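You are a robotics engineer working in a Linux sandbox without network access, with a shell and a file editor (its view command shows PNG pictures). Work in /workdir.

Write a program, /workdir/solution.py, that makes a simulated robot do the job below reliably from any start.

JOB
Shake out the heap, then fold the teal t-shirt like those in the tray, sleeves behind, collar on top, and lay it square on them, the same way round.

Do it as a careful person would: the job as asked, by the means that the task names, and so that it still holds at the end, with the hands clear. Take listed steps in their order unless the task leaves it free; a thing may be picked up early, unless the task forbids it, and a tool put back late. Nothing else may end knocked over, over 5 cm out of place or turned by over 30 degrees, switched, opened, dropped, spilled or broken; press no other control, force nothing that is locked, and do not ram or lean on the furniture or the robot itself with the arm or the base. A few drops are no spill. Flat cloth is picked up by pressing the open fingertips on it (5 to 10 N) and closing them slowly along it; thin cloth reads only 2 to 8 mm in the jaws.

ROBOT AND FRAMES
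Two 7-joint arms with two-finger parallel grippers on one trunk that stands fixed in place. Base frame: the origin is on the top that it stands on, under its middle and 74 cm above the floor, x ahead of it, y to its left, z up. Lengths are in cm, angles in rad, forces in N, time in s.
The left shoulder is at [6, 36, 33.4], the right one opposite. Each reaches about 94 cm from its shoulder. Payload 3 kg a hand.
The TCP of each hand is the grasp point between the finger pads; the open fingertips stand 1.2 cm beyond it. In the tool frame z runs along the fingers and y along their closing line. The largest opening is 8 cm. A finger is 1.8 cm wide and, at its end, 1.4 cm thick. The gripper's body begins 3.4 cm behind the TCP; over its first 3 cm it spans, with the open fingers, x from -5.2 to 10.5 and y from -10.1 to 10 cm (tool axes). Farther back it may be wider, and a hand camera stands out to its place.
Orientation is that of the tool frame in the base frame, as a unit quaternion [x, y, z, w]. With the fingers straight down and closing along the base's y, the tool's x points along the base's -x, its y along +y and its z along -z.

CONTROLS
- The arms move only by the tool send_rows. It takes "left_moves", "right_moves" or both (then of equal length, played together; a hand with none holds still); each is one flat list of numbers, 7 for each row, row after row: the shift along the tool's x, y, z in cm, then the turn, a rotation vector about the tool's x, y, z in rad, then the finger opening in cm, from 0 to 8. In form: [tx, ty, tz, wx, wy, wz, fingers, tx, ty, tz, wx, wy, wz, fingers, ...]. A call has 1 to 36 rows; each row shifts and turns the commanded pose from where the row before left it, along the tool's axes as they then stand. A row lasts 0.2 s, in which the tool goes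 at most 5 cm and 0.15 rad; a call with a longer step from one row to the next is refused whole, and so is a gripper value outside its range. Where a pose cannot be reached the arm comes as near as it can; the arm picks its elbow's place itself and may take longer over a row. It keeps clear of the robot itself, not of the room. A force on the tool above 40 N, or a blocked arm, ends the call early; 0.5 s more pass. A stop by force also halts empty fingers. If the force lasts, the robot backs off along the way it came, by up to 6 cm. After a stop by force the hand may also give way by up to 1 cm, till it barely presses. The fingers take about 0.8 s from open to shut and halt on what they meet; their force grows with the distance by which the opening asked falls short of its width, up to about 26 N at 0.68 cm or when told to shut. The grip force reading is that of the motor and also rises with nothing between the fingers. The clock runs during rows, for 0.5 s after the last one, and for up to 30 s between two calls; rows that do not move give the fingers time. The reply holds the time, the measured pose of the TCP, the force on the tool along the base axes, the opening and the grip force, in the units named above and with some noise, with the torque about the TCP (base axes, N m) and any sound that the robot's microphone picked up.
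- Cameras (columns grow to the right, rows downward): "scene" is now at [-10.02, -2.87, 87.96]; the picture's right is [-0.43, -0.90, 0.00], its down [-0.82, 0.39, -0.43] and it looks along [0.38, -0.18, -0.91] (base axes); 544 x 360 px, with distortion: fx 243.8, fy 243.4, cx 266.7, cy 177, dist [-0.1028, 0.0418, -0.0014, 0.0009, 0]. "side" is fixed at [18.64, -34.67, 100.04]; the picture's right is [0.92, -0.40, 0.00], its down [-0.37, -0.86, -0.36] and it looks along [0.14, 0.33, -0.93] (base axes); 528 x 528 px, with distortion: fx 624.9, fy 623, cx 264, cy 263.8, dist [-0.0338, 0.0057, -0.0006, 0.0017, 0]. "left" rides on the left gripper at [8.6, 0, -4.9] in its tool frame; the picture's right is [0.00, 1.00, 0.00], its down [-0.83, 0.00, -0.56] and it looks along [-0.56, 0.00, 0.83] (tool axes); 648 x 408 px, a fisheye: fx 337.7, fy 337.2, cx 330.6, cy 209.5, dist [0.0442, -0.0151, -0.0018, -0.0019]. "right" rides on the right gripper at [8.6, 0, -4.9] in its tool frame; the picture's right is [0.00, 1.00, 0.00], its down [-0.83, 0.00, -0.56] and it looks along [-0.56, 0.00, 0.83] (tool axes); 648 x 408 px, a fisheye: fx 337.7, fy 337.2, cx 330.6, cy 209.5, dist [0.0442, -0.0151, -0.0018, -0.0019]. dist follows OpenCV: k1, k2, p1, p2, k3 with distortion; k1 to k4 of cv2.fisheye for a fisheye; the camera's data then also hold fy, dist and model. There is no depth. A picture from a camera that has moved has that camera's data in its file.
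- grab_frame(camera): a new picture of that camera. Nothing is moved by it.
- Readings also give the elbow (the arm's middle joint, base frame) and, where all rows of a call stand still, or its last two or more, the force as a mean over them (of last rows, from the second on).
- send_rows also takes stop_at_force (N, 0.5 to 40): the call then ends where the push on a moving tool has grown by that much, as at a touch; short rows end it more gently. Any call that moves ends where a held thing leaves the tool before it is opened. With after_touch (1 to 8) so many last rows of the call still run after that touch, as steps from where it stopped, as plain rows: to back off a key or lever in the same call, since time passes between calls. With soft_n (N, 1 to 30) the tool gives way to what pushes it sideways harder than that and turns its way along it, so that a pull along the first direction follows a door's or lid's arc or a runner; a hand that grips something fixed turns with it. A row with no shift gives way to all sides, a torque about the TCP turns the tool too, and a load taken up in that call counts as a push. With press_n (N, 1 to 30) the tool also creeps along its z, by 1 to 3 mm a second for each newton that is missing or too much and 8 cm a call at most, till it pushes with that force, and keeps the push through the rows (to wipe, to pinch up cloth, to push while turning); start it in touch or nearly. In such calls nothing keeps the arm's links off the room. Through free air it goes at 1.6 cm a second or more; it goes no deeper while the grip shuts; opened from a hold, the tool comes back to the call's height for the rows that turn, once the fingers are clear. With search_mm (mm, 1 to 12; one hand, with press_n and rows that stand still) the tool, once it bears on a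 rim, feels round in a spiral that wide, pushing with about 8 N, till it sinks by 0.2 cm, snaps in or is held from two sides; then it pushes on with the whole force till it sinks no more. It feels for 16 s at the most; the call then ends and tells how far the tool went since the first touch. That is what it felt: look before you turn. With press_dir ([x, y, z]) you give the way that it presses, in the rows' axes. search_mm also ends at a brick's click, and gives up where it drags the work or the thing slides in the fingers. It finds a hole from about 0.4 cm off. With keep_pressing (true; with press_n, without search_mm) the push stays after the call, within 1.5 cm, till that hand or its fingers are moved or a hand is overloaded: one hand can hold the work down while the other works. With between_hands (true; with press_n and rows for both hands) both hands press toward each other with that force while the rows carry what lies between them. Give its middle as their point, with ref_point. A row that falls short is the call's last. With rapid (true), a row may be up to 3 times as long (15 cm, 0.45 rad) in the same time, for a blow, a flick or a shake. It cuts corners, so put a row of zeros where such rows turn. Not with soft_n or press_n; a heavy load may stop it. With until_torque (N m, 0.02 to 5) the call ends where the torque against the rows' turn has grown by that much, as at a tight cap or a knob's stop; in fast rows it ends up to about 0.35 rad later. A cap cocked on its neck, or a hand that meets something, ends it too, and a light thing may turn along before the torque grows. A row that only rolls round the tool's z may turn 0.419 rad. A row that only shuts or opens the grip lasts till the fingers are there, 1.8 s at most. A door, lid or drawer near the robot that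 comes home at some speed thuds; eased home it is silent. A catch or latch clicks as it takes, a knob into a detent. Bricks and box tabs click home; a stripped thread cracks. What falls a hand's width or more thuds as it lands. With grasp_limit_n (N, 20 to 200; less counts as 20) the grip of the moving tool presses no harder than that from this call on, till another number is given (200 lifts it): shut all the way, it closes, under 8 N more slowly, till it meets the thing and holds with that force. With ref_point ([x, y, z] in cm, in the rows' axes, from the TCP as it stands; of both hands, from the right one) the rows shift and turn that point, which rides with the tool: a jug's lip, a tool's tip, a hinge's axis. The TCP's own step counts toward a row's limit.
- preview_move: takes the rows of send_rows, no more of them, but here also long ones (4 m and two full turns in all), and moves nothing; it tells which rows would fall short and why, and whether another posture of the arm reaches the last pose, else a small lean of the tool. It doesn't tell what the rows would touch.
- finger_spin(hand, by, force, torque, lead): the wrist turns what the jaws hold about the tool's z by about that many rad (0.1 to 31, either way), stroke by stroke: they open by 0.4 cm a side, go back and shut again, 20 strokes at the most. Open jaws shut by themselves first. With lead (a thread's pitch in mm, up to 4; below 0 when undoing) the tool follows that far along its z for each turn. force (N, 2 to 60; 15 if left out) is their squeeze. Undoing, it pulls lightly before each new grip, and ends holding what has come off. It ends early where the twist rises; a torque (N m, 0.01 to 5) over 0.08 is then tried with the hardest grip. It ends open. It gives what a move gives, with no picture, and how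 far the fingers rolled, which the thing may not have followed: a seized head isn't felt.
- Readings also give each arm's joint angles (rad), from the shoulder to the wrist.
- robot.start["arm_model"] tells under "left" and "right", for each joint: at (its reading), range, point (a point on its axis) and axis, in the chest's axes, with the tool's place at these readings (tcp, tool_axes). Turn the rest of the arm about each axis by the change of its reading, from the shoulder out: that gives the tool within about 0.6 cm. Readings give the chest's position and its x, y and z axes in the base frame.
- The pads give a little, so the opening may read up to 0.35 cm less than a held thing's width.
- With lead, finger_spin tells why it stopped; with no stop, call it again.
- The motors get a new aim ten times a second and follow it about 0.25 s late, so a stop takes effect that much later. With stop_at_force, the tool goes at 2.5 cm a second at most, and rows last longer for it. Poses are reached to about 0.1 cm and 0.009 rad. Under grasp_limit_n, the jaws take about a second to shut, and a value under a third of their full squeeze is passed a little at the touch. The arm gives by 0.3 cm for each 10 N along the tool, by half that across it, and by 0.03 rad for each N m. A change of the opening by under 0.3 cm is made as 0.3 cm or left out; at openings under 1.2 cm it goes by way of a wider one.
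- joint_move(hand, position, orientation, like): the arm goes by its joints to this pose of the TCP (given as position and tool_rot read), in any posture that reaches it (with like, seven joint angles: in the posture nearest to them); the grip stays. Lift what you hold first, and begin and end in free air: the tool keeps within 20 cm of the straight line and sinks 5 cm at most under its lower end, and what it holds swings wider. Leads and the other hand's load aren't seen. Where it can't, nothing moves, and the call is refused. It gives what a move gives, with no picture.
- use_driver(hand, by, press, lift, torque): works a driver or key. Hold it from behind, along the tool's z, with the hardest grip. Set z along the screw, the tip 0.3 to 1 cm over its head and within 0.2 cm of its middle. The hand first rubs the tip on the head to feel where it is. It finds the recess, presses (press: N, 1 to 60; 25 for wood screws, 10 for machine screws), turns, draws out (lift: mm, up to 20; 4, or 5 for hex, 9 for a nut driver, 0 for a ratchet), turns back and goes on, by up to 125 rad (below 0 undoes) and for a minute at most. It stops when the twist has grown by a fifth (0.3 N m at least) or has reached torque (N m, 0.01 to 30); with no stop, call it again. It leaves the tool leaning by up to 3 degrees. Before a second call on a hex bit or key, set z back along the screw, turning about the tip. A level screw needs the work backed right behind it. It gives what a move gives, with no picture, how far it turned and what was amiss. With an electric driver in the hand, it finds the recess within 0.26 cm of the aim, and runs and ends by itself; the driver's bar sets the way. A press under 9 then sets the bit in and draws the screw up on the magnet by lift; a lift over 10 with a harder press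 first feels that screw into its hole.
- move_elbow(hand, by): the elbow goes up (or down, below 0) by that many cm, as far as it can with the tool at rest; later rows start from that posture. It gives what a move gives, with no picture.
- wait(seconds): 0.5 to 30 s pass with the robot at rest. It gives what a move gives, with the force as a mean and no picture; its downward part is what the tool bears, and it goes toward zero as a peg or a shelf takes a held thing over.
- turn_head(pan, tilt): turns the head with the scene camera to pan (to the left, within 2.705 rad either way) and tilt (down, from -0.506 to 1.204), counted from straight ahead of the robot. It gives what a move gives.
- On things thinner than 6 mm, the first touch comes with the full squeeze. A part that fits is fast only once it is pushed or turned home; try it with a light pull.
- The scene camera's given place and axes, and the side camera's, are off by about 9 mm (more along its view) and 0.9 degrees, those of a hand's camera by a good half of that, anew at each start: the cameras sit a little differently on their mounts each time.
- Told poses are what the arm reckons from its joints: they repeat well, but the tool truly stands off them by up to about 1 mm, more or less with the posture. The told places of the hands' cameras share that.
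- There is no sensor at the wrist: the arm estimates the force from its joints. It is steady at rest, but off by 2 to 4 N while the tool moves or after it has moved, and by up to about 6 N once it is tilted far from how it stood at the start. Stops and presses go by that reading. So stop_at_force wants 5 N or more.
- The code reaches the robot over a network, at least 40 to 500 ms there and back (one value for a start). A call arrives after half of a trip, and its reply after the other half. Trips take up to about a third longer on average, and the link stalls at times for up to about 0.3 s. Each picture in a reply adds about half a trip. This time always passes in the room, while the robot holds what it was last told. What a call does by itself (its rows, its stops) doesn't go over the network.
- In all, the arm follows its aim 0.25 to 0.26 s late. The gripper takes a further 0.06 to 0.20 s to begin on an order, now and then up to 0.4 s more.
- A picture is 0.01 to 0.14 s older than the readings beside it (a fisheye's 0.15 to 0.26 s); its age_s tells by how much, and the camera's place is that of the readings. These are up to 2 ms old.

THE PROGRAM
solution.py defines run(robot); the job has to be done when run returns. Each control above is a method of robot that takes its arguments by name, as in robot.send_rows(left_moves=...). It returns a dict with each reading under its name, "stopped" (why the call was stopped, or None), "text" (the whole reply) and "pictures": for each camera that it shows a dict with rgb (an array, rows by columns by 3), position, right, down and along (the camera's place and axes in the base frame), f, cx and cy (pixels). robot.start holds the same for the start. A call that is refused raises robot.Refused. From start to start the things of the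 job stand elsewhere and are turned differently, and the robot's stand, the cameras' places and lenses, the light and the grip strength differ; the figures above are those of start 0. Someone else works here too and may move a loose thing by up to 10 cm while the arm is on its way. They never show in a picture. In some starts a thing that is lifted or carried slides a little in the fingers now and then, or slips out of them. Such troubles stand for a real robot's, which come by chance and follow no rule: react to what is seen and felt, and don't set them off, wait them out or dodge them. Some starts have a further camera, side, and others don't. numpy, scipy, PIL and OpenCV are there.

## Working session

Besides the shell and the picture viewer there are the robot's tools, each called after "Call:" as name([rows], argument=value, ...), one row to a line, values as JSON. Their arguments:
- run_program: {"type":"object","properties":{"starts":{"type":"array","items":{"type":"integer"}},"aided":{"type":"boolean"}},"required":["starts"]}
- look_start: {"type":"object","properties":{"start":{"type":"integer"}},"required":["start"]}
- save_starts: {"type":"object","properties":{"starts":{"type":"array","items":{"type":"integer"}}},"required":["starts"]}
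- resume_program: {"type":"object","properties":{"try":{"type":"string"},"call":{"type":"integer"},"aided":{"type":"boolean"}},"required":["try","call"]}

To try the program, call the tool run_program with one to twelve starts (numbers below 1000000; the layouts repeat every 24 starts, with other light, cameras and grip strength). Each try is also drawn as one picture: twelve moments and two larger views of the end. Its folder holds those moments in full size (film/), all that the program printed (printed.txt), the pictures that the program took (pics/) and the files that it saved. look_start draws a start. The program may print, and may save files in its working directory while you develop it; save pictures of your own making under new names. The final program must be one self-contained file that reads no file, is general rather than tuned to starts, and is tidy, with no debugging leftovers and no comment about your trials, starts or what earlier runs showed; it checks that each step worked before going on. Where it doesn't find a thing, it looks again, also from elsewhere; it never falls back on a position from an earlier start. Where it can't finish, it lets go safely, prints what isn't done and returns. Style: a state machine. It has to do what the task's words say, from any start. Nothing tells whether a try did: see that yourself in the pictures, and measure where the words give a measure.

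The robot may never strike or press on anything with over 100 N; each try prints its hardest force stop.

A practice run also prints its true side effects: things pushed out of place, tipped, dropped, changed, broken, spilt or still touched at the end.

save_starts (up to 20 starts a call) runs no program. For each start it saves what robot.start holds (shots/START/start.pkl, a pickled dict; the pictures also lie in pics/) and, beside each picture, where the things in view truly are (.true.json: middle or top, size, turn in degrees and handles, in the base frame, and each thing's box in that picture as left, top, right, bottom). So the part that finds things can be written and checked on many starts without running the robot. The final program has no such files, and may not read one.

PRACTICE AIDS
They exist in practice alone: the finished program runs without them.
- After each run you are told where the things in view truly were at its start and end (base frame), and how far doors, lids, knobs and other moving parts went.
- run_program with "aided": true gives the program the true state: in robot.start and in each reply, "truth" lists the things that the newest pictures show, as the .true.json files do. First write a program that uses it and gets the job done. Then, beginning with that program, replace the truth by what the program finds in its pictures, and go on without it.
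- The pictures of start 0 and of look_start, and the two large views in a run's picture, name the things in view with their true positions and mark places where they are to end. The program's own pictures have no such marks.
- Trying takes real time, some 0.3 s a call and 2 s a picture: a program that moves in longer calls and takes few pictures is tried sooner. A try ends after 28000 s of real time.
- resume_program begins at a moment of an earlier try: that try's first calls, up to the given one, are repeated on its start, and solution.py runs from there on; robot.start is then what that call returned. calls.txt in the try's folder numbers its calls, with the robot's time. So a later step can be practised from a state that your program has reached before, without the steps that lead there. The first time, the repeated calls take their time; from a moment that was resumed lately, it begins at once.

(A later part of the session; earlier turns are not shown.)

View /workdir/tmp/o.png

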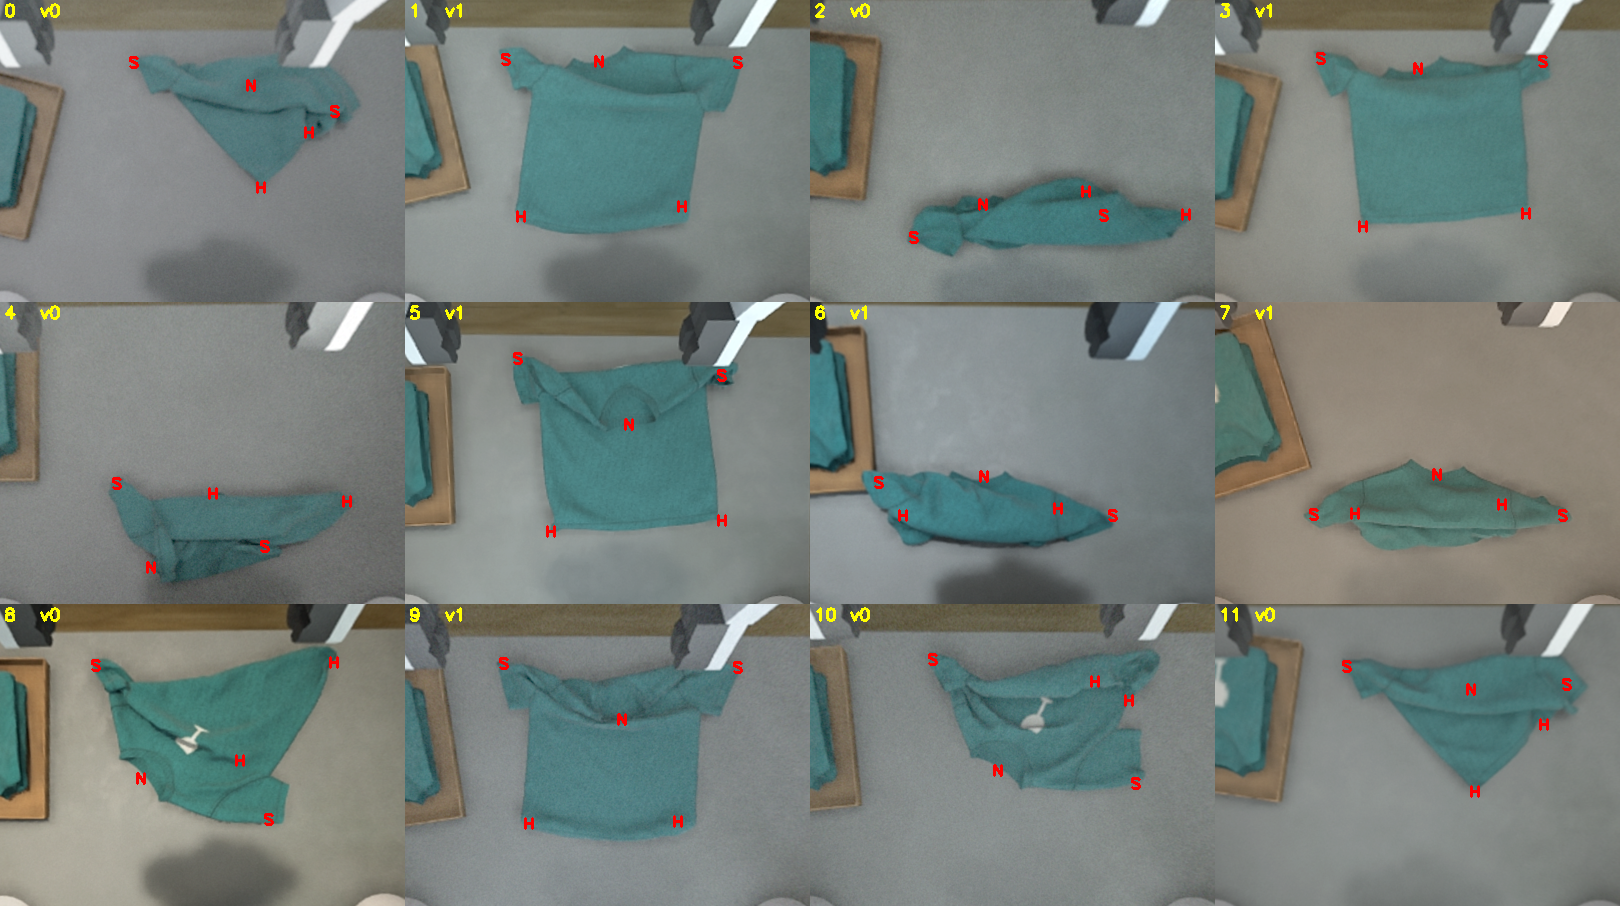

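```bash
cd /workdir && ls && ls dev tmp && cat dev/motion.py
```

```text
dev
pics
runs
shots
solution.py
start0
tmp
dev:
base.py
dbg.py
e1.py
e2.py
e3.py
e4.py
e5.py
e6.py
f1.py
f2.py
f3.py
f4.py
f5.py
f6.py
f7.py
h.py
lib2.py
motion.py
vision.py

tmp:
crop.py
geo.py
m0.png
m1.png
mont.py
o.png
o.py
sheet.py
stage.py
t1.py
import time
import numpy as np
import cv2
from scipy import ndimage
from scipy.optimize import least_squares
from scipy.spatial.transform import Rotation

SIDES = ("left", "right")
SIGN = {"left": 1.0, "right": -1.0}
SHOULDER = {s: np.array([6.0, 36.0 * SIGN[s], 33.4]) for s in SIDES}
UPPER_ARM, FOREARM, WRIST_OFFSET, HAND_LENGTH = 32.66, 39.28, 8.8, 20.7
LEANS = np.mgrid[-1.2:1.21:0.05, -1.2:1.21:0.05].reshape(2, -1).T
LEANS = LEANS[np.hypot(*LEANS.T) < 1.25]


def unit(v):
    v = np.asarray(v, float)
    return v / np.maximum(np.linalg.norm(v, axis=-1, keepdims=True), 1e-9)


def heading(angle):
    return np.array([np.cos(angle), np.sin(angle)])


def angle_of(v):
    return float(np.arctan2(v[1], v[0]))


def wrap(angle, about=0.0, period=2 * np.pi):
    return about + (angle - about + period / 2) % period - period / 2


def finger_axis(lean):
    """Direction of the fingers for a lean (the angle they point forward and to the left)."""
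    size = np.linalg.norm(lean, axis=-1, keepdims=True)
    return np.concatenate([unit(lean) * np.sin(size), -np.cos(size)], -1)


def tool_matrix(pose):
    """A pose is x, y, z, yaw, lean x, lean y; at yaw 0 the camera is behind the fingers and looks ahead."""
    upright = Rotation.from_euler("z", pose[3]) * Rotation.from_quat([0, 1, 0, 0])
    return (Rotation.from_rotvec([pose[5], -pose[4], 0]) * upright).as_matrix()


def middle_yaw(side, point):
    """The yaw at which the last joint is in the middle of its range."""
    return angle_of(np.asarray(point[:2]) - SHOULDER[side][:2]) - 0.79 * SIGN[side]


def strain(side, point, leans, other=None):
    """How far (cm) each lean leaves the arm from an easy posture: in reach, the elbow away
    from the wall behind, and the wrist on its own side of the other hand."""
    z = finger_axis(leans)
    d = point - HAND_LENGTH * z - SHOULDER[side]
    d = d - WRIST_OFFSET * unit(d - z * np.sum(d * z, -1, keepdims=True))
    span = np.linalg.norm(d, axis=-1)
    bend = np.arccos(np.clip((UPPER_ARM ** 2 + span ** 2 - FOREARM ** 2) / (2 * UPPER_ARM * span), -1, 1))
    rise = np.arctan2(d[:, 2], np.hypot(d[:, 0], d[:, 1]))
    elbow_back = -UPPER_ARM * np.cos(rise + bend)
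    total = np.maximum(22.5 - span, 0) + np.maximum(span - 69.0, 0) + np.maximum(elbow_back - 14.0, 0)
    if other is not None:
        apart = point[:2] - np.asarray(other[:2])
        total = total + np.maximum(11.5 - np.linalg.norm(apart) / 2 + 26.0 * (z[:, :2] @ unit(apart)), 0)
    return total


def easy_pose(side, point, yaw, other=None, level=False, lean=(0.0, 0.0)):
    """The pose at this point whose lean is nearest to the one wished and easy for the arm.
    With level, it leans only about the closing line, so both fingertips stay equally high."""
    point = np.asarray(point, float)
    leans = np.outer(np.arange(-0.8, 0.81, 0.05), heading(yaw)) if level else LEANS
    cost = np.sum((leans - lean) ** 2, 1) + 0.5 * strain(side, point, leans, other)
    return np.array([*point, yaw, *leans[np.argmin(cost)]])


def pose_strain(side, pose, other=None):
    return float(strain(side, pose[:3], pose[None, 4:6], other)[0])


class Arms:
    """Sends pose paths to the robot and keeps its newest readings."""

    def __init__(self, robot):
        self.robot = robot
        self.read = robot.start
        self.opening = {s: float(np.clip(robot.start[s + "_finger_gap"], 0, 8)) for s in SIDES}

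    def gap(self, side):
        return self.read[side + "_finger_gap"]

    def pose(self, side):
        point = np.array(self.read[side + "_position"], float)
        turn = Rotation.from_quat(self.read[side + "_tool_rot"])
        z = turn.as_matrix()[:, 2]
        lean = unit(z[:2]) * np.arccos(np.clip(-z[2], -1, 1))
        x = (Rotation.from_rotvec([lean[1], -lean[0], 0]).inv() * turn).as_matrix()[:, 0]
        return np.array([*point, wrap(angle_of(-x), middle_yaw(side, point)), *lean])

    def send(self, rows, **options):
        """Plays rows; tells whether all of them ran."""
        for first in range(0, len(next(iter(rows.values()))), 36):
            part = {s: np.asarray(r, float)[first:first + 36] for s, r in rows.items()}
            self.read = self.robot.send_rows(**{s + "_moves": r.ravel().tolist() for s, r in part.items()}, **options)
            self.opening.update({s: r[-1, 6] for s, r in part.items()})
            if self.read["stopped"] or "out of reach" in self.read["text"]:
                log("SHORT", self.read["stopped"], [l for l in self.read["text"].split("\n") if "out of reach" in l])
                return False
        return True

    def rows(self, paths, step, turn, rest=0, opening=None):
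        """Rows that take the hands in step through their lists of poses."""
        chains = {s: np.vstack([self.pose(s), p]) for s, p in paths.items()}
        legs = np.stack([np.diff(c, axis=0) for c in chains.values()])
        swing = np.abs(legs[..., 3]) + np.linalg.norm(legs[..., 4:], axis=-1)
        counts = np.maximum(np.linalg.norm(legs[..., :3], axis=-1) / step, swing / turn).max(0)
        counts = np.maximum(np.ceil(counts), 1).astype(int)
        rows = {}
        for side, chain in chains.items():
            poses = [chain[0]]
            for a, b, n in zip(chain, chain[1:], counts):
                poses += list(np.linspace(a, b, n + 1)[1:])
            poses += [chain[-1]] * rest
            frames = [tool_matrix(p) for p in poses]
            grip = self.opening[side] if opening is None else opening
            rows[side] = [[*(A.T @ (b[:3] - a[:3])), *Rotation.from_matrix(A.T @ B).as_rotvec(), grip]
                          for a, b, A, B in zip(poses, poses[1:], frames, frames[1:])]
        return rows

    def move(self, paths, step=4.8, turn=0.14, rest=0, opening=None, **options):
        return self.send(self.rows(paths, step, turn, rest, opening), **options)

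    def preview(self, paths):
        rows = self.rows(paths, 20.0, 0.6)
        return self.robot.preview_move(**{s + "_moves": np.ravel(r).tolist() for s, r in rows.items()})["text"]

    def can_move(self, paths):
        return "every row is in reach" in self.preview(paths)

    def fingers(self, sides, openings, **options):
        """One row for each opening; a slight roll keeps the rows at their usual length."""
        rows = [[0, 0, 0, 0, 0, 0.002 * (-1) ** i, g] for i, g in enumerate(openings)]
        return self.send({s: rows for s in sides}, **options)

    def raise_elbows(self):
        """Brings back up an elbow that has swung out to the side."""
        for side in SIDES:
            pose = self.pose(side)
            across = heading(angle_of((pose[:3] - HAND_LENGTH * finger_axis(pose[4:]) - SHOULDER[side])[:2]) + np.pi / 2)
            off = (np.array(self.read[side + "_elbow"]) - SHOULDER[side])[:2] @ across
            if abs(off) > 6.0:
                self.read = self.robot.move_elbow(hand=side, by=15.0)
                log("elbow", side, off, self.read[side + "_elbow"])
```

```bash
cd /workdir && cat dev/vision.py dev/dbg.py dev/h.py
```

```text
# ---------------------------------------------------------------- seeing

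CAMERA_AT = np.array([8.6, 0.0, -4.9])
CLEAR_ROWS = 0.70            # share of a hand picture that lies above the fingers
CLEAR_MIDDLE = 0.435         # angle between the fingers and the middle of that share
MAP_LOW, MAP_HIGH, MAP_SCALE = np.array([4.0, -56.0]), np.array([78.0, 72.0]), 5.0


def project(picture, points, mount=np.zeros(6)):
    """Pixels of base-frame points in a hand picture; mount is the camera's shift and turn on its bracket."""
    axes = np.array([picture["right"], picture["down"], picture["along"]])
    d = ((points - np.asarray(picture["position"])) @ axes.T - mount[:3]) @ Rotation.from_rotvec(mount[3:]).as_matrix()
    radius = np.maximum(np.hypot(d[..., 0], d[..., 1]), 1e-9)
    angle = np.arctan2(radius, d[..., 2])
    scale = angle * np.polyval([*picture["dist"][::-1], 1.0], np.minimum(angle, 1.3) ** 2) / radius
    return np.stack([picture["cx"] + picture["f"] * d[..., 0] * scale,
                     picture["cy"] + picture["fy"] * d[..., 1] * scale], -1)


def to_map(points):
    return (np.asarray(points) - MAP_LOW) * MAP_SCALE


def from_map(cells):
    return np.asarray(cells) / MAP_SCALE + MAP_LOW


def local_frame(origin, angle):
    """Functions between base points and (to the left, ahead) coordinates of a pose on the table."""
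    axes = np.array([heading(angle + np.pi / 2), heading(angle)])
    return lambda uv: np.asarray(uv) @ axes + origin, lambda xy: (np.asarray(xy) - origin) @ axes.T


def dense(corners, spacing=0.5):
    """Evenly spaced points along a chain of corners."""
    corners = np.asarray(corners, float)
    run = np.concatenate([[0], np.cumsum(np.linalg.norm(np.diff(corners, axis=0), axis=1))])
    at = np.arange(0, run[-1], spacing)
    return np.column_stack([np.interp(at, run, c) for c in corners.T])


class Patch:
    """One teal region of a top view."""

    def __init__(self, teal, white, unseen):
        self.mask = ndimage.binary_fill_holes(teal)
        self.points = from_map(np.argwhere(self.mask))
        self.area = len(self.points) / MAP_SCALE ** 2
        self.middle = self.points.mean(0)
        self.cut = bool((ndimage.binary_dilation(self.mask, iterations=2) & unseen).any())
        self.motif = from_map(np.argwhere(self.mask & ~teal & white))
        self.motif_area = len(self.motif) / MAP_SCALE ** 2
        cells = self.mask.astype(np.uint8)
        self.depths = (cv2.distanceTransform(cells, cv2.DIST_L2, 5)
                       - cv2.distanceTransform(1 - cells, cv2.DIST_L2, 5)) / MAP_SCALE
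        ring = max(cv2.findContours(cells, cv2.RETR_EXTERNAL, cv2.CHAIN_APPROX_NONE)[0], key=len)[:, 0, ::-1]
        ring = ndimage.gaussian_filter1d(from_map(ring), 1.2, axis=0, mode="wrap")
        self.outline = dense(np.vstack([ring, ring[:1]]), 0.25)

    def depth(self, points):
        """How far inside the outline the points lie; below zero outside."""
        return ndimage.map_coordinates(self.depths, to_map(np.atleast_2d(points)).T, order=1, mode="nearest")

    def corners(self):
        """Corners that stick out, as (point, direction inward, sharpness in rad), the sharpest first."""
        ring = self.outline
        sharp = np.zeros(len(ring))
        for n in (6, 14):
            back, ahead = unit(np.roll(ring, n, 0) - ring), unit(np.roll(ring, -n, 0) - ring)
            bulges = self.depth((np.roll(ring, n, 0) + np.roll(ring, -n, 0)) / 2) > 0
            sharp += np.where(bulges, np.pi - np.arccos(np.clip(np.sum(back * ahead, 1), -1, 1)), 0) / 2
        peaks = np.flatnonzero((sharp == ndimage.maximum_filter1d(sharp, 21, mode="wrap")) & (sharp > 0.6))
        return [(ring[i], unit(back[i] + ahead[i]), sharp[i]) for i in peaks[np.argsort(-sharp[peaks])]]

    def fit(self, shape, origin, angle):
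        """Lays a chain of points on the outline, from a first guess: origin, angle and the mean misfit."""
        def misfit(p):
            return self.depth(local_frame(p[:2], p[2])[0](shape))
        p = least_squares(misfit, [*origin, angle], loss="soft_l1", f_scale=0.5, x_scale=[1, 1, 0.05], max_nfev=15).x
        return p[:2], p[2], float(np.abs(misfit(p)).mean())


class TopView:
    """A hand picture redrawn as seen from straight above a level plane."""

    def __init__(self, picture, height, mount):
        self.picture, self.height = picture, height
        size = ((MAP_HIGH - MAP_LOW) * MAP_SCALE).astype(int)
        ground = from_map(np.moveaxis(np.indices(size), 0, -1))
        pixels = project(picture, np.dstack([ground, np.full(size, height)]), mount).astype(np.float32)
        rows, columns = picture["rgb"].shape[:2]
        unseen = (pixels < 1).any(-1) | (pixels[..., 0] > columns - 2) | (pixels[..., 1] > CLEAR_ROWS * rows)
        rgb = cv2.remap(picture["rgb"], pixels[..., 0], pixels[..., 1], cv2.INTER_LINEAR).astype(np.float32)
        rgb = cv2.GaussianBlur(rgb, (0, 0), 0.9) + 1.0
        seen = rgb[~unseen][::7]
        spread = np.ptp(seen, axis=1) / seen.mean(1)
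        grey = np.median(seen[spread <= max(0.25, np.quantile(spread, 0.2))], axis=0)
        self.rgb = rgb = rgb / grey
        tint = ((rgb[..., 1] + rgb[..., 2]) / 2 - rgb[..., 0]) / rgb.sum(-1)
        teal = ndimage.binary_opening((tint > 0.075) & (rgb[..., 1] > 1.15 * rgb[..., 0]) & ~unseen, iterations=2)
        white = rgb[..., 0] > 1.5 * np.median(rgb[teal, 0]) if teal.any() else teal
        self.brown = ndimage.binary_opening((tint < -0.05) & ~unseen, iterations=1)
        self.unseen = unseen
        labels, count = ndimage.label(teal)
        areas = ndimage.sum_labels(teal, labels, np.arange(1, count + 1)) / MAP_SCALE ** 2
        self.patches = [Patch(labels == i + 1, white, unseen) for i in np.argsort(-areas)[:4] if areas[i] > 40]


def viewing_pose(side, target, height, yaw=0.0, other=None):
    """A pose whose camera, at this height, has the target in the middle, as nearly from above as is easy."""
    poses = []
    for slant in np.arange(0, 0.7, 0.04):
        pose = np.array([0, 0, 0, yaw, *(heading(yaw) * (slant - CLEAR_MIDDLE))])
        camera = [*(np.asarray(target[:2]) - heading(yaw) * height * np.tan(slant)), height]
        pose[:3] = camera - tool_matrix(pose) @ CAMERA_AT
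        poses.append(pose)
    return min(poses, key=lambda p: round(pose_strain(side, p, other), 1))


# ---------------------------------------------------------------- the shirt's shape

# Half the outline of the flat shirt: to the side of its middle line, and up from the hem.
HEM_CORNER, ARMPIT, CUFF_LOW, CUFF_HIGH = (15.5, 0.0), (15.6, 25.3), (19.5, 25.0), (23.8, 33.5)
SHOULDER_END, NECK_PEAK, NECK_DIP = (13.0, 39.5), (5.1, 43.0), (0.0, 40.8)


def both_sides(half):
    points = dense(half, 1.0)
    return np.vstack([points, points * [-1, 1]])


HEM_SHAPE = both_sides([(0.5, 0), HEM_CORNER, (HEM_CORNER[0], 18.0)])
NECK_SHAPE = both_sides([(11.0, 40.4), NECK_PEAK, (3.0, 41.3), NECK_DIP])


def find_hem(patch):
    """The best place for the hem and the sides above it: the hem's middle, the way to the collar, the misfit."""
    guesses = []
    for angle in np.arange(0, 2 * np.pi, 0.1):
        to_base, to_local = local_frame(patch.middle, angle)
        u, v = to_local(patch.outline).T
        band = u[(v > v.min() + 4) & (v < v.min() + 16)]
        if len(band):
            origin = to_base([(band.min() + band.max()) / 2, v.min() + 0.5])
            guesses.append((np.abs(patch.depth(local_frame(origin, angle)[0](HEM_SHAPE))).mean(), angle, origin))
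    guesses.sort(key=lambda g: g[0])
    return min((patch.fit(HEM_SHAPE, origin, angle) for _, angle, origin in guesses[:4]), key=lambda f: f[2])

_T0 = time.time()
def log(*a):
    with open("log.txt", "a") as f:
        print(*[np.round(x, 2).tolist() if isinstance(x, np.ndarray) else (round(float(x), 2) if isinstance(x, (float, np.floating)) else x) for x in a], file=f)
def say(g, tag):
    r = g.read
    log(f"[{tag}] t={r['clock']} real={time.time()-_T0:.0f}", *[f"{s[0].upper()} {np.round(g.pose(s),2).tolist()} gap={r[s+'_finger_gap']} F={r[s+'_contact_force']} el={r[s+'_elbow']}" for s in SIDES])
def snap(g, cam, tag=""):
    r = g.robot.grab_frame(camera=cam)
    t = [t for t in r.get("truth") or [] if t["name"] == "teal t-shirt"]
    if t:
        t = t[0]
        log("  TRUTH", tag, {k: t[k] for k in ("centre", "top_z", "own_corners", "neck", "lies_open")})
        return t

PARK = {"left": np.array([44, 42, 32, -0.6, 0, 0.]), "right": np.array([44, -48, 28, 0.6, 0, 0.])}
MOUNT = np.zeros(6)
def look(g, target, height, tag="", plane=0.3, side="left"):
    other = "right" if side == "left" else "left"
    g.move({side: [viewing_pose(side, target, height)], other: [PARK[other]]}, opening=8, rest=1)
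    r = g.robot.grab_frame(camera=side)
    t = [t for t in r.get("truth") or [] if t["name"] == "teal t-shirt"]
    log("  LOOK", tag, t and {k: v for k, v in t[0].items() if k not in ("name", "box")})
    v = TopView(r["pictures"][side], plane, MOUNT)
    return v, min(v.patches, key=lambda p: np.linalg.norm(p.middle - target[:2]))
def grip_yaw(side, p, closing, toward=None):
    return wrap(angle_of(closing) + np.pi / 2, middle_yaw(side, p) if toward is None else toward, np.pi)
def above(s, p, dz):
    out = unit(p[:2] - SHOULDER[s][:2])
    for k in np.arange(0, 20):
        q = p + [*(k * out), dz, 0, 0, 0]
        if pose_strain(s, q) <= pose_strain(s, p) + 0.01: return q
    return p + [0, 0, dz, 0, 0, 0]
def pinch(g, spots, opening=4.0, force=7, z=2.2):
    oth = lambda s: [p for k, (p, y) in spots.items() if k != s][0] if len(spots) > 1 else None
    low = {s: easy_pose(s, [*p, z], y, oth(s), level=True) for s, (p, y) in spots.items()}
    g.move({s: [above(s, p, 9), above(s, p, 3), p] for s, p in low.items()}, opening=opening)
    g.fingers(spots, [opening] * (3 + int(max(0, z - 2.2) * 3)) + list(np.linspace(opening, 0, 7)[1:]) + [0, 0], press_n=force)
    say(g, "pinched")
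def up(g, sides, dz, **kw):
    g.move({s: [g.pose(s) + [0, 0, dz, 0, 0, 0]] for s in sides}, **kw)
def release(g, sides, opening=4):
    g.fingers(sides, [opening] * 4)
    up(g, sides, 9)
def side(g): g.robot.grab_frame(camera="side")

def park(g):
    """hands apart, each to its own side"""
    g.move({s: [np.array([*g.pose(s)[:2], 24, g.pose(s)[3], 0, 0])] for s in SIDES})

def side_folds(g, W=9.45):
    v, p = look(g, np.array([44, -5.]), 60, "flat")
    o, a, m = find_hem(p)
    log("hem", o, a, m, p.area, p.cut)
    base, local = local_frame(o, a)
    for sg in (1, -1):
        uv = local(p.outline); uv[:, 0] *= sg
        tip = uv[np.argmax(uv[:, 0] + 0.45 * uv[:, 1])]
        far, near = ("left", "right") if sg > 0 else ("right", "left")
        grips = {far: tip + [-1.3, -0.9], near: np.array([14.5, 1.5])}
        lat = heading(a + np.pi / 2)
        spots = {s: (base(q * [sg, 1]), grip_yaw(s, base(q * [sg, 1]), lat, 0)) for s, q in grips.items()}
        if sg < 0:
            g.move({"right": [np.array([40, -25, 20, 0, 0, 0.])], "left": [np.array([40, 15, 20, 0, 0, 0.])]})
        g.move({s: [np.array([*q, 16, y, 0, 0])] for s, (q, y) in spots.items()})
        pinch(g, spots, opening=3.0)
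        def path(s, pts):
            d = grips[s][0] - W
            return [np.array([*base([sg * (W + f * d + e * (1.5 if s == far else 1)), grips[s][1]]), z + h * d, spots[s][1], 0, 0]) for f, e, z, h in pts]
        g.move({s: path(s, [(0.6, 0, 1.5, 0.6), (-0.1, 0.3, 1.5, 0.75), (-0.7, 1.0, 2, 0.4), (-1, 1.5, 2.8, 0)]) for s in SIDES}, step=2.5, rest=1)
        release(g, SIDES, 3)
    g.move({"right": [np.array([45, -30, 20, 0, 0, 0.])], "left": [np.array([35, 10, 25, 0, 0, 0.])]})
    return a

def extent(p, a):
    base, local = local_frame(p.middle, a)
    uv = local(p.outline); v0, v1 = uv[:, 1].min(), uv[:, 1].max()
    mid = uv[(uv[:, 1] > v0 + 2) & (uv[:, 1] < v1 - 5)]
    L, R = mid[mid[:, 0] > 6], mid[mid[:, 0] < -6]
    kl, kr = np.polyfit(L[:, 1], L[:, 0], 1), np.polyfit(R[:, 1], R[:, 0], 1)
    vb = np.median(uv[(np.abs(uv[:, 0]) < 7) & (uv[:, 1] < 0), 1])
    k = (kl + kr) / 2
    log("extent: width", np.polyval(kl - kr, [v0, v1]), "length", v1 - vb)
    return base([np.polyval(k, vb), vb]), wrap(a + k[0]), v1 - vb

def duo(o, a, pts, h=7.3, spread=0.0):
    base = local_frame(o, a)[0]
    return {s: [easy_pose(s, [*base([h * SIGN[s], v]), z], a - SIGN[s] * np.pi / 2, base([-h * SIGN[s], v]), lean=heading(a) * l - SIGN[s] * spread * heading(a + np.pi / 2)) for v, z, l in pts] for s in SIDES}
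def join(*ps): return {s: sum((p[s] for p in ps), []) for s in SIDES}
def duo_spots(o, a, v, h=7.3):
    base = local_frame(o, a)[0]
    return {s: (base([h * SIGN[s], v]), a - SIGN[s] * np.pi / 2) for s in SIDES}
def shots(g):
    g.robot.grab_frame(camera="scene"); side(g)
def inspect(g, po, pa):
    pb = local_frame(po, pa)[0]
    g.move({"right": [np.array([45, 0, 25, 1.2, 0, 0])]})
    v, p = look(g, po, 38, "done", plane=6); side(g)
    g.move({"left": [np.array([*pb([-18, 0]), 16, pa + 0.9, *(heading(pa + 1.57) * 0.3)])]}, rest=1); g.robot.grab_frame(camera="left")
def tr(g, tag, po, pa, cam="left"):
    r = g.robot.grab_frame(camera=cam)
    t = [t for t in r.get("truth") or [] if t["name"] == "teal t-shirt"]
    loc = local_frame(po, pa)[1]
    f = lambda P: [[*np.round(loc(p[:2]), 1).tolist(), p[2]] for p in P]
    if t: t = t[0]; log("  T", tag, "own", f(t["own_corners"]), "neck", f([t["neck"]]), "box", f(t["corners"]), t["top_z"])

def pinch2(g, specs, force=7, z=2.6, n=7):
    """specs: side -> (point, yaw, outward unit vector, opening, lean toward inner, slide of the hand inward as share of half the opening)"""
    low = {}
    for s, (p, yaw, out, op, lean, slide) in specs.items():
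        oth = [q[0] for k, q in specs.items() if k != s]
        low[s] = easy_pose(s, [*p, z], yaw, oth[0] if oth else None, level=True)
        low[s][4:] -= lean * out
    rows = g.rows({s: [above(s, p, 9), above(s, p, 3), p] for s, p in low.items()}, 4.8, 0.14)
    for s in rows:
        for r in rows[s]: r[6] = specs[s][3]
    g.send(rows)
    rows = {}
    for s, (p, yaw, out, op, lean, slide) in specs.items():
        d = tool_matrix(low[s]).T @ np.array([*(-out * slide * op / 2 / n), 0])
        rows[s] = [[0, 0, 0, 0, 0, 0.002 * (-1) ** i, op] for i in range(4)] + [[*d, 0, 0, 0.002 * (-1) ** i, op * (1 - (i + 1) / n)] for i in range(n)] + [[0, 0, 0, 0, 0, 0.002 * (-1) ** i, 0] for i in range(2)]
    g.send(rows, press_n=force)
    say(g, "pinched")
def leave(g, po, pa):
    g.move({"right": [g.pose("right") + [0, -14, 5, 0, 0, 0]]})
    g.move({"right": [np.array([48, -8, 25, 1.2, 0, 0])]})
    g.move({"right": [PARK["right"]], "left": [np.array([48, 45, 22, -1.2, 0, 0])]})
    v, p = look(g, po, 38, "done", plane=6); tr(g, "end", po, pa)
    pb = local_frame(po, pa)[0]
    g.move({"left": [np.array([*pb([-18, 0]), 16, pa + 0.9, *(heading(pa + 1.57) * 0.3)])]}, rest=1); g.robot.grab_frame(camera="left")
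```

```bash
cd /workdir && cat dev/f3.py dev/f7.py dev/e5.py; cat tmp/geo.py tmp/stage.py tmp/sheet.py tmp/o.py tmp/crop.py
```

```text
def run(robot):
    g = Arms(robot)
    g.raise_elbows()
    v, p = look(g, np.array([44, -5.]), 55, "strip")
    o, a, length = extent(p, -0.02)
    g.move(duo(o, a, [(13, 15, 0)], 9))
    pinch(g, duo_spots(o, a, 1.0), opening=3.0)
    g.move(duo(o, a, [(0, 3, 0), (-3.5, 3, 0)]), step=2)
    o = o - 3 * heading(a)
    g.move(duo(o, a, [(6, 8, 0), (14, 13, 0), (22.5, 13.5, -0.1), (31.5, 9, -0.25), (38.3, 4.2, -0.3)]), step=3, rest=1)
    say(g, "landed")
    release(g, SIDES, 3)
    v, p = look(g, o + 32 * heading(a), 40, "packet"); side(g)
    o, a, length = extent(p, a)
    g.move(duo(o, a, [(length - 3, 18, 0)], 10))
    g.raise_elbows()
    pinch(g, duo_spots(o, a, length - 3.0), opening=4.5, z=3.2)
    side(g)
    g.move(duo(o, a, [(length - 6, 10, 0), (length - 12, 19, 0), (2, 25, 0), (2, 30, 0)]), step=3, rest=1)
    say(g, "lifted"); shots(g); robot.grab_frame(camera="left")
    po, pa = np.array([42.4, 38.6]), np.radians(-13)
    g.move(duo(po, pa, [(12, 30, 0.1), (12, 26, 0.1)]), step=3.5, rest=2)
    say(g, "over"); shots(g)
    g.move(duo(po, pa, [(7, 23, 0.2), (1, 18.5, 0.3)]), step=2.5)
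    shots(g)
    g.move(duo(po, pa, [(-5, 12.5, 0.4), (-8.5, 8, 0.4)]), step=2.5, rest=1)
    say(g, "laid"); shots(g)
    g.fingers(SIDES, [3] * 4)
    g.move(duo(po, pa, [(-11, 9, 0.3), (-10, 16, 0)]))
    inspect(g, po, pa)

def run(robot):
    g = Arms(robot)
    v = TopView(robot.grab_frame(camera="left")["pictures"]["left"], 0.3, MOUNT)
    p = min(v.patches, key=lambda p: p.middle[1])
    o, a, length = extent(p, 0)
    base = local_frame(o, a)[0]
    H = 7.3
    g.move(duo(o, a, [(3, 16, 0)], 10)); g.raise_elbows()
    pinch(g, duo_spots(o, a, 2.0, H), opening=5.0, z=3.0)
    if min(g.gap("left"), g.gap("right")) < 0.1: return
    g.move(duo(o, a, [(3, 8, 0), (9, 18, 0), (17, 25, 0), (17, 31, 0)], H), step=3.5, rest=1)
    say(g, "lifted"); tr(g, "hang", o, a); robot.grab_frame(camera="right"); robot.grab_frame(camera="scene")
    po, pa = np.array([42.4, 38.6]), np.radians(-13)
    spread = 0.2
    g.move(duo(po, pa, [(-11, 30, -0.3)], H, spread), step=3.5, rest=2); tr(g, "over", po, pa)
    for q in [(-11, 25, -0.3), (-5, 23.5, -0.3), (1, 19, -0.2), (6, 13, -0.1), (10, 7.8, 0)]:
        g.move(duo(po, pa, [q], H, spread), step=2.5); tr(g, q, po, pa)
    say(g, "laid")
    g.fingers(SIDES, [3.5] * 3)
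    g.move(duo(po, pa, [(11.5, 9, 0), (11.5, 14, 0)], H, spread), step=2)
    leave(g, po, pa)

def camera_pose(point, yaw, tip):
    """hand pose that puts the camera at point, looking ahead (along yaw) by tip from straight down"""
    pose = np.array([0, 0, 0, yaw, *(heading(yaw) * (tip - 0.6))])
    pose[:3] = np.asarray(point, float) - tool_matrix(pose) @ [8.6, 0, -4.9]
    return pose
PARK = {"left": np.array([44, 42, 32, -0.6, 0, 0.]), "right": np.array([44, -48, 28, 0.6, 0, 0.])}
OVER = camera_pose([29, 5, 53], 0, 0.2)

def overview(g, tag):
    g.move({"left": [OVER], "right": [PARK["right"]]}, opening=8, rest=1)
    snap(g, "scene"); return snap(g, "left", tag)

def grip_yaw(side, p, closing, toward=None):
    return wrap(angle_of(closing) + np.pi / 2, middle_yaw(side, p) if toward is None else toward, np.pi)

def pinch(g, spots, opening=4.0, force=7, z=2.2):
    oth = lambda s: [p for k, (p, y) in spots.items() if k != s][0] if len(spots) > 1 else None
    low = {s: easy_pose(s, [*p, z], y, oth(s), level=True) for s, (p, y) in spots.items()}
    g.move({s: [p + [0, 0, 9, 0, 0, 0], p] for s, p in low.items()}, opening=opening)
    g.fingers(spots, [opening] * 3 + list(np.linspace(opening, 0, 7)[1:]) + [0, 0], press_n=force)
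    say(g, "pinched")

def pair(x, y, z, h, lean=0):
    return {s: easy_pose(s, [x, y + SIGN[s] * h, z], -SIGN[s] * np.pi / 2, [x, y - SIGN[s] * h], lean=(lean, 0)) for s in SIDES}
def go(g, pts, y, h, **kw):
    w = [pair(p[0], y, p[1], h, *p[2:]) for p in pts]
    return g.move({s: [a[s] for a in w] for s in SIDES}, **kw)
def up(g, sides, dz, **kw):
    g.move({s: [g.pose(s) + [0, 0, dz, 0, 0, 0]] for s in sides}, **kw)
def shake(g, sides, dz=9, n=2):
    g.move({s: [g.pose(s) + [0, 0, -d, 0, 0, 0] for d in (dz, dz, 0, 0)] * n for s in sides}, step=14, rapid=True, rest=1)
def release(g, sides, opening=4):
    g.fingers(sides, [opening] * 4)
    up(g, sides, 9)

def run(robot):
    g = Arms(robot)
    variant = int(robot.start["pictures"]["scene"]["f"] * 10) % 2
    log("variant", variant, "over", OVER, pose_strain("left", OVER))
    robot.turn_head(pan=0, tilt=1.0)
    g.move({"left": [camera_pose([40, 38, 42], 0, 0.1)], "right": [PARK["right"]]}, rest=1)
    r = robot.grab_frame(camera="left"); log(r["truth"])
    t = overview(g, "heap")
    c, m = np.array(t["own_corners"]), np.array(t["centre"])
    d = unit((m - c[2])[:2]); p = c[2][:2] + 1 * d
    pinch(g, {"left": (p, grip_yaw("left", p, [d[1], -d[0]], -1.0))})
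    up(g, ["left"], 10)
    g.move({"left": [easy_pose("left", [43, -20, 56], -1.57)]})
    shake(g, ["left"])
    t = snap(g, "scene", "hang")
    g.move({"left": [easy_pose("left", q, -1.57) for q in ([43, -28, 45], [43, -5, 27], [43, 18, 8])]}, rest=1)
    g.move({"right": [camera_pose([40, -22, 32], 1.2, 0.2)]}, rest=1)
    say(g, "tail")
    t = snap(g, "right", "tail"); snap(g, "scene"); c = np.array(t["own_corners"])
    k = 3 if variant else 0
    d = unit((g.pose("left")[:3] - c[k])[:2]); p = c[k][:2] + 0.5 * d
    pinch(g, {"right": (p, grip_yaw("right", p, [d[1], -d[0]], 1.57))})
    h = np.linalg.norm(g.pose("left")[:3] - g.pose("right")[:3]) / 2
    log("half", h)
    up(g, ["right"], 8)
    go(g, [(44, 46)], -5, h - 1)
    shake(g, SIDES)
    say(g, "spread"); t = snap(g, "scene", "spread")
    go(g, [(27, 37), (24, 30), (38, 17), (50, 6), (56, 3)], -5, h - 1)
    release(g, SIDES)
    t = overview(g, "lay1"); c = np.array(t["own_corners"])
    l, r = (c[0][:2], c[1][:2]) if c[0][1] > c[1][1] else (c[1][:2], c[0][:2])
    e = unit(l - r); n = np.array([e[1], -e[0]])
    pinch(g, {"left": (l, grip_yaw("left", l, n, angle_of(-e))), "right": (r, grip_yaw("right", r, n, angle_of(e)))})
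    up(g, SIDES, 8)
    go(g, [(50, 52)], -5, 14.3)
    shake(g, SIDES)
    say(g, "hem"); t = snap(g, "scene", "hem")
    go(g, [(60, 44), (60, 38), (46, 24), (32, 10), (23, 3)], -5, 14.3)
    say(g, "laid")
    release(g, SIDES)
    t = overview(g, "lay2"); c = np.array(t["own_corners"]); nk = np.array(t["neck"][:2])
    a = unit(nk - (c[0][:2] + c[1][:2]) / 2); e = np.array([-a[1], a[0]])
    l, r = nk - 2 * a + 13 * e, nk - 2 * a - 13 * e
    pinch(g, {"left": (l, grip_yaw("left", l, a, angle_of(-e))), "right": (r, grip_yaw("right", r, a, angle_of(e)))})
    up(g, SIDES, 8)
    go(g, [(44, 52)], -5, 13)
    shake(g, SIDES)
    say(g, "shoulders"); t = snap(g, "scene", "shoulders")
    go(g, [(24, 43), (19, 37), (32, 24), (46, 10), (58, 3)], -5, 13)
    say(g, "laid")
    release(g, SIDES)
    t = overview(g, "lay3")
    say(g, "end")
    print("variant", variant, t["lies_open"])
import numpy as np, cv2, json, pickle
def project(cam,P):
    P=np.asarray(P,float); d=P-np.asarray(cam['position'])
    x=d@np.asarray(cam['right']); y=d@np.asarray(cam['down']); z=d@np.asarray(cam['along'])
    k=cam['dist']
    if cam['model']=='fisheye':
        r=np.hypot(x,y); t=np.arctan2(r,z); t2=t*t
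        td=t*(1+t2*(k[0]+t2*(k[1]+t2*(k[2]+t2*k[3]))))
        s=td/np.maximum(r,1e-9); u=x*s; v=y*s; ok=t<1.35
    else:
        zz=np.maximum(z,1e-3); a=x/zz; b=y/zz; r2=a*a+b*b
        g=1+r2*(k[0]+r2*(k[1]+r2*k[4]))
        u=a*g+2*k[2]*a*b+k[3]*(r2+2*a*a); v=b*g+k[2]*(r2+2*b*b)+2*k[3]*a*b; ok=(z>1e-3)&(r2<4)
    U=np.stack([cam['cx']+cam['f']*u,cam['cy']+cam['fy']*v],-1)
    U[~ok]=-1e4
    return U
def ortho(cam,z=0,x0=-20,x1=70,y0=-60,y1=80,res=6):
    xs=x1-(np.arange(int((x1-x0)*res))+.5)/res; ys=y1-(np.arange(int((y1-y0)*res))+.5)/res
    X,Y=np.meshgrid(xs,ys,indexing='ij')
    U=project(cam,np.stack([X,Y,np.full_like(X,z)],-1)).astype(np.float32)
    return cv2.remap(cam['rgb'],U[...,0],U[...,1],cv2.INTER_CUBIC)
def grid(im,x1=70,y1=80,res=6,step=10):
    im=im.copy()
    for x in range(-100,200,step):
        r=int((x1-x)*res)
        if 0<=r<im.shape[0]: im[r]=im[r]//2+np.array([100,100,0],np.uint8); cv2.putText(im,str(x),(0,r),0,.4,(255,255,0))
    for y in range(-100,200,step):
        c=int((y1-y)*res)
        if 0<=c<im.shape[1]: im[:,c]=im[:,c]//2+np.array([100,100,0],np.uint8); cv2.putText(im,str(y),(c,10),0,.4,(255,255,0))
    return im
def load(png):
    c=json.load(open(png[:-4]+'.json')); c['rgb']=cv2.imread(png)[...,::-1].copy(); return c
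def save(p,im): cv2.imwrite(p,im[...,::-1])
import sys,glob
from geo import *
def gam(im):
    g=np.log(0.5)/np.log(np.clip(np.median(im[im>0])/255,0.1,0.9)); return (255*(im/255.)**min(g,1)).astype(np.uint8)
def tile(f,tag='',res=5.4,box=(12,68,-40,35)):
    c=load(f); o=gam(ortho(c,0.3,*box,res)); cv2.putText(o,tag,(4,16),0,.55,(255,255,0),2); return o
def sheet(ims,cols=4,out='/workdir/tmp/o.png'):
    ims=list(ims)
    while len(ims)%cols: ims.append(np.zeros_like(ims[0]))
    save(out,np.vstack([np.hstack(ims[i:i+cols]) for i in range(0,len(ims),cols)]))
def pics(run,start,cam): return [f for f in sorted(glob.glob(f'/workdir/runs/{run:03d}_start{start}/pics/*_{cam}.png')) if '/000_' not in f]
def lib(*names):
    G={}
    exec('\n'.join(open(f'/workdir/dev/{n}.py').read() for n in names),G); return G
class Draw:
    def __init__(s,view,box=(8,72,-42,40),k=1.0):
        s.k=k; s.box=box; r=np.clip(view.rgb*130,0,255).astype(np.uint8); r[view.unseen]//=2
        a=[int((box[0]-4)*5),int((box[1]-4)*5),int((box[2]+56)*5),int((box[3]+56)*5)]
        s.im=cv2.resize(np.ascontiguousarray(r[a[0]:a[1],a[2]:a[3]][::-1,::-1]),None,fx=k,fy=k,interpolation=cv2.INTER_CUBIC)
    def px(s,p): return (int(round(((s.box[3]-p[1])*5-.5)*s.k-.5)),int(round(((s.box[1]-p[0])*5-.5)*s.k-.5)))
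    def dots(s,P,c,r=1):
        for p in np.atleast_2d(P): cv2.circle(s.im,s.px(p),r,c,-1 if r<3 else 1)
    def text(s,t,row=0): cv2.putText(s.im,t,(3,14+15*row),0,.45,(255,255,0),1,cv2.LINE_AA)
import sys,glob,cv2,numpy as np,os
# usage: sheet.py run [filter...] ; contact sheet of program pictures
run=glob.glob("/workdir/runs/"+(sys.argv[1] if "_" in sys.argv[1] else "%03d_*"%int(sys.argv[1])))[0]
fs=sorted(glob.glob(run+'/pics/*.png'))
fs=[f for f in fs if not os.path.basename(f).startswith('000')]
lo,hi=0,9999; cams=[]; cols=3; W=540
for a in sys.argv[2:]:
    if a.startswith('c='): cols=int(a[2:]); W=1620//cols
    elif '-' in a: lo,hi=map(int,a.split('-'))
    else: cams.append(a)
fs=[f for f in fs if lo<=int(os.path.basename(f).split('_')[0])<=hi and (not cams or any(c in os.path.basename(f) for c in cams))]
H=int(W*.66)
ims=[]
for f in fs:
    im=cv2.imread(f); g=np.log(0.45)/np.log(np.clip(im.mean()/255,0.1,0.9)); im=(255*(im/255.)**min(g,1)).astype(np.uint8)
    s=min(W/im.shape[1],H/im.shape[0]); im=cv2.resize(im,None,fx=s,fy=s,interpolation=cv2.INTER_AREA if s<1 else cv2.INTER_CUBIC)
    o=np.zeros((H,W,3),np.uint8); o[:im.shape[0],:im.shape[1]]=im[:H,:W]
    cv2.putText(o,os.path.basename(f)[:-4],(4,16),0,.55,(0,255,255),2); ims.append(o)
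while len(ims)%cols: ims.append(np.zeros((H,W,3),np.uint8))
cv2.imwrite('/workdir/tmp/o.png',np.vstack([np.hstack(ims[i:i+cols]) for i in range(0,len(ims),cols)]))
print(len(fs),'pictures')
import sys
from stage import *
# usage: o.py run start  n n n ... [z=] [box=] [res=] [c=]
run,start=int(sys.argv[1]),int(sys.argv[2]); z=0.8; box=(14,70,-30,20); res=10; cols=3; ns=[]
for a in sys.argv[3:]:
    if a.startswith('z='): z=float(a[2:])
    elif a.startswith('box='): box=tuple(map(int,a[4:].split(',')))
    elif a.startswith('res='): res=float(a[4:])
    elif a.startswith('c='): cols=int(a[2:])
    else: ns.append(int(a))
ims=[]
for n in ns:
    f=glob.glob(f'/workdir/runs/{run:03d}_start{start}/pics/{n:03d}_*.png')[0]
    o=grid(gam(ortho(load(f),z,*box,res)),box[1],box[3],res); cv2.putText(o,str(n),(30,30),0,.55,(255,255,0),2); ims.append(o)
sheet(ims,min(cols,len(ims)))
import sys
from stage import *
# crop.py run start n:x0,y0,x1,y1 ...
run,start=int(sys.argv[1]),int(sys.argv[2]); ims=[]
for a in sys.argv[3:]:
    n,*b=a.split(':')
    f=glob.glob(f'/workdir/runs/{run:03d}_start{start}/pics/{int(n):03d}_*.png')[0]
    im=gam(cv2.imread(f)[...,::-1])
    if b: x0,y0,x1,y1=map(int,b[0].split(',')); im=im[y0:y1,x0:x1]
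    s=min(530/im.shape[1],440/im.shape[0]); im=cv2.resize(im,None,fx=s,fy=s,interpolation=cv2.INTER_CUBIC)
    o=np.zeros((440,530,3),np.uint8); o[:im.shape[0],:im.shape[1]]=im[:440,:530]; cv2.putText(o,n,(4,16),0,.55,(255,255,0),2); ims.append(o)
sheet(ims,min(3,len(ims)))
```

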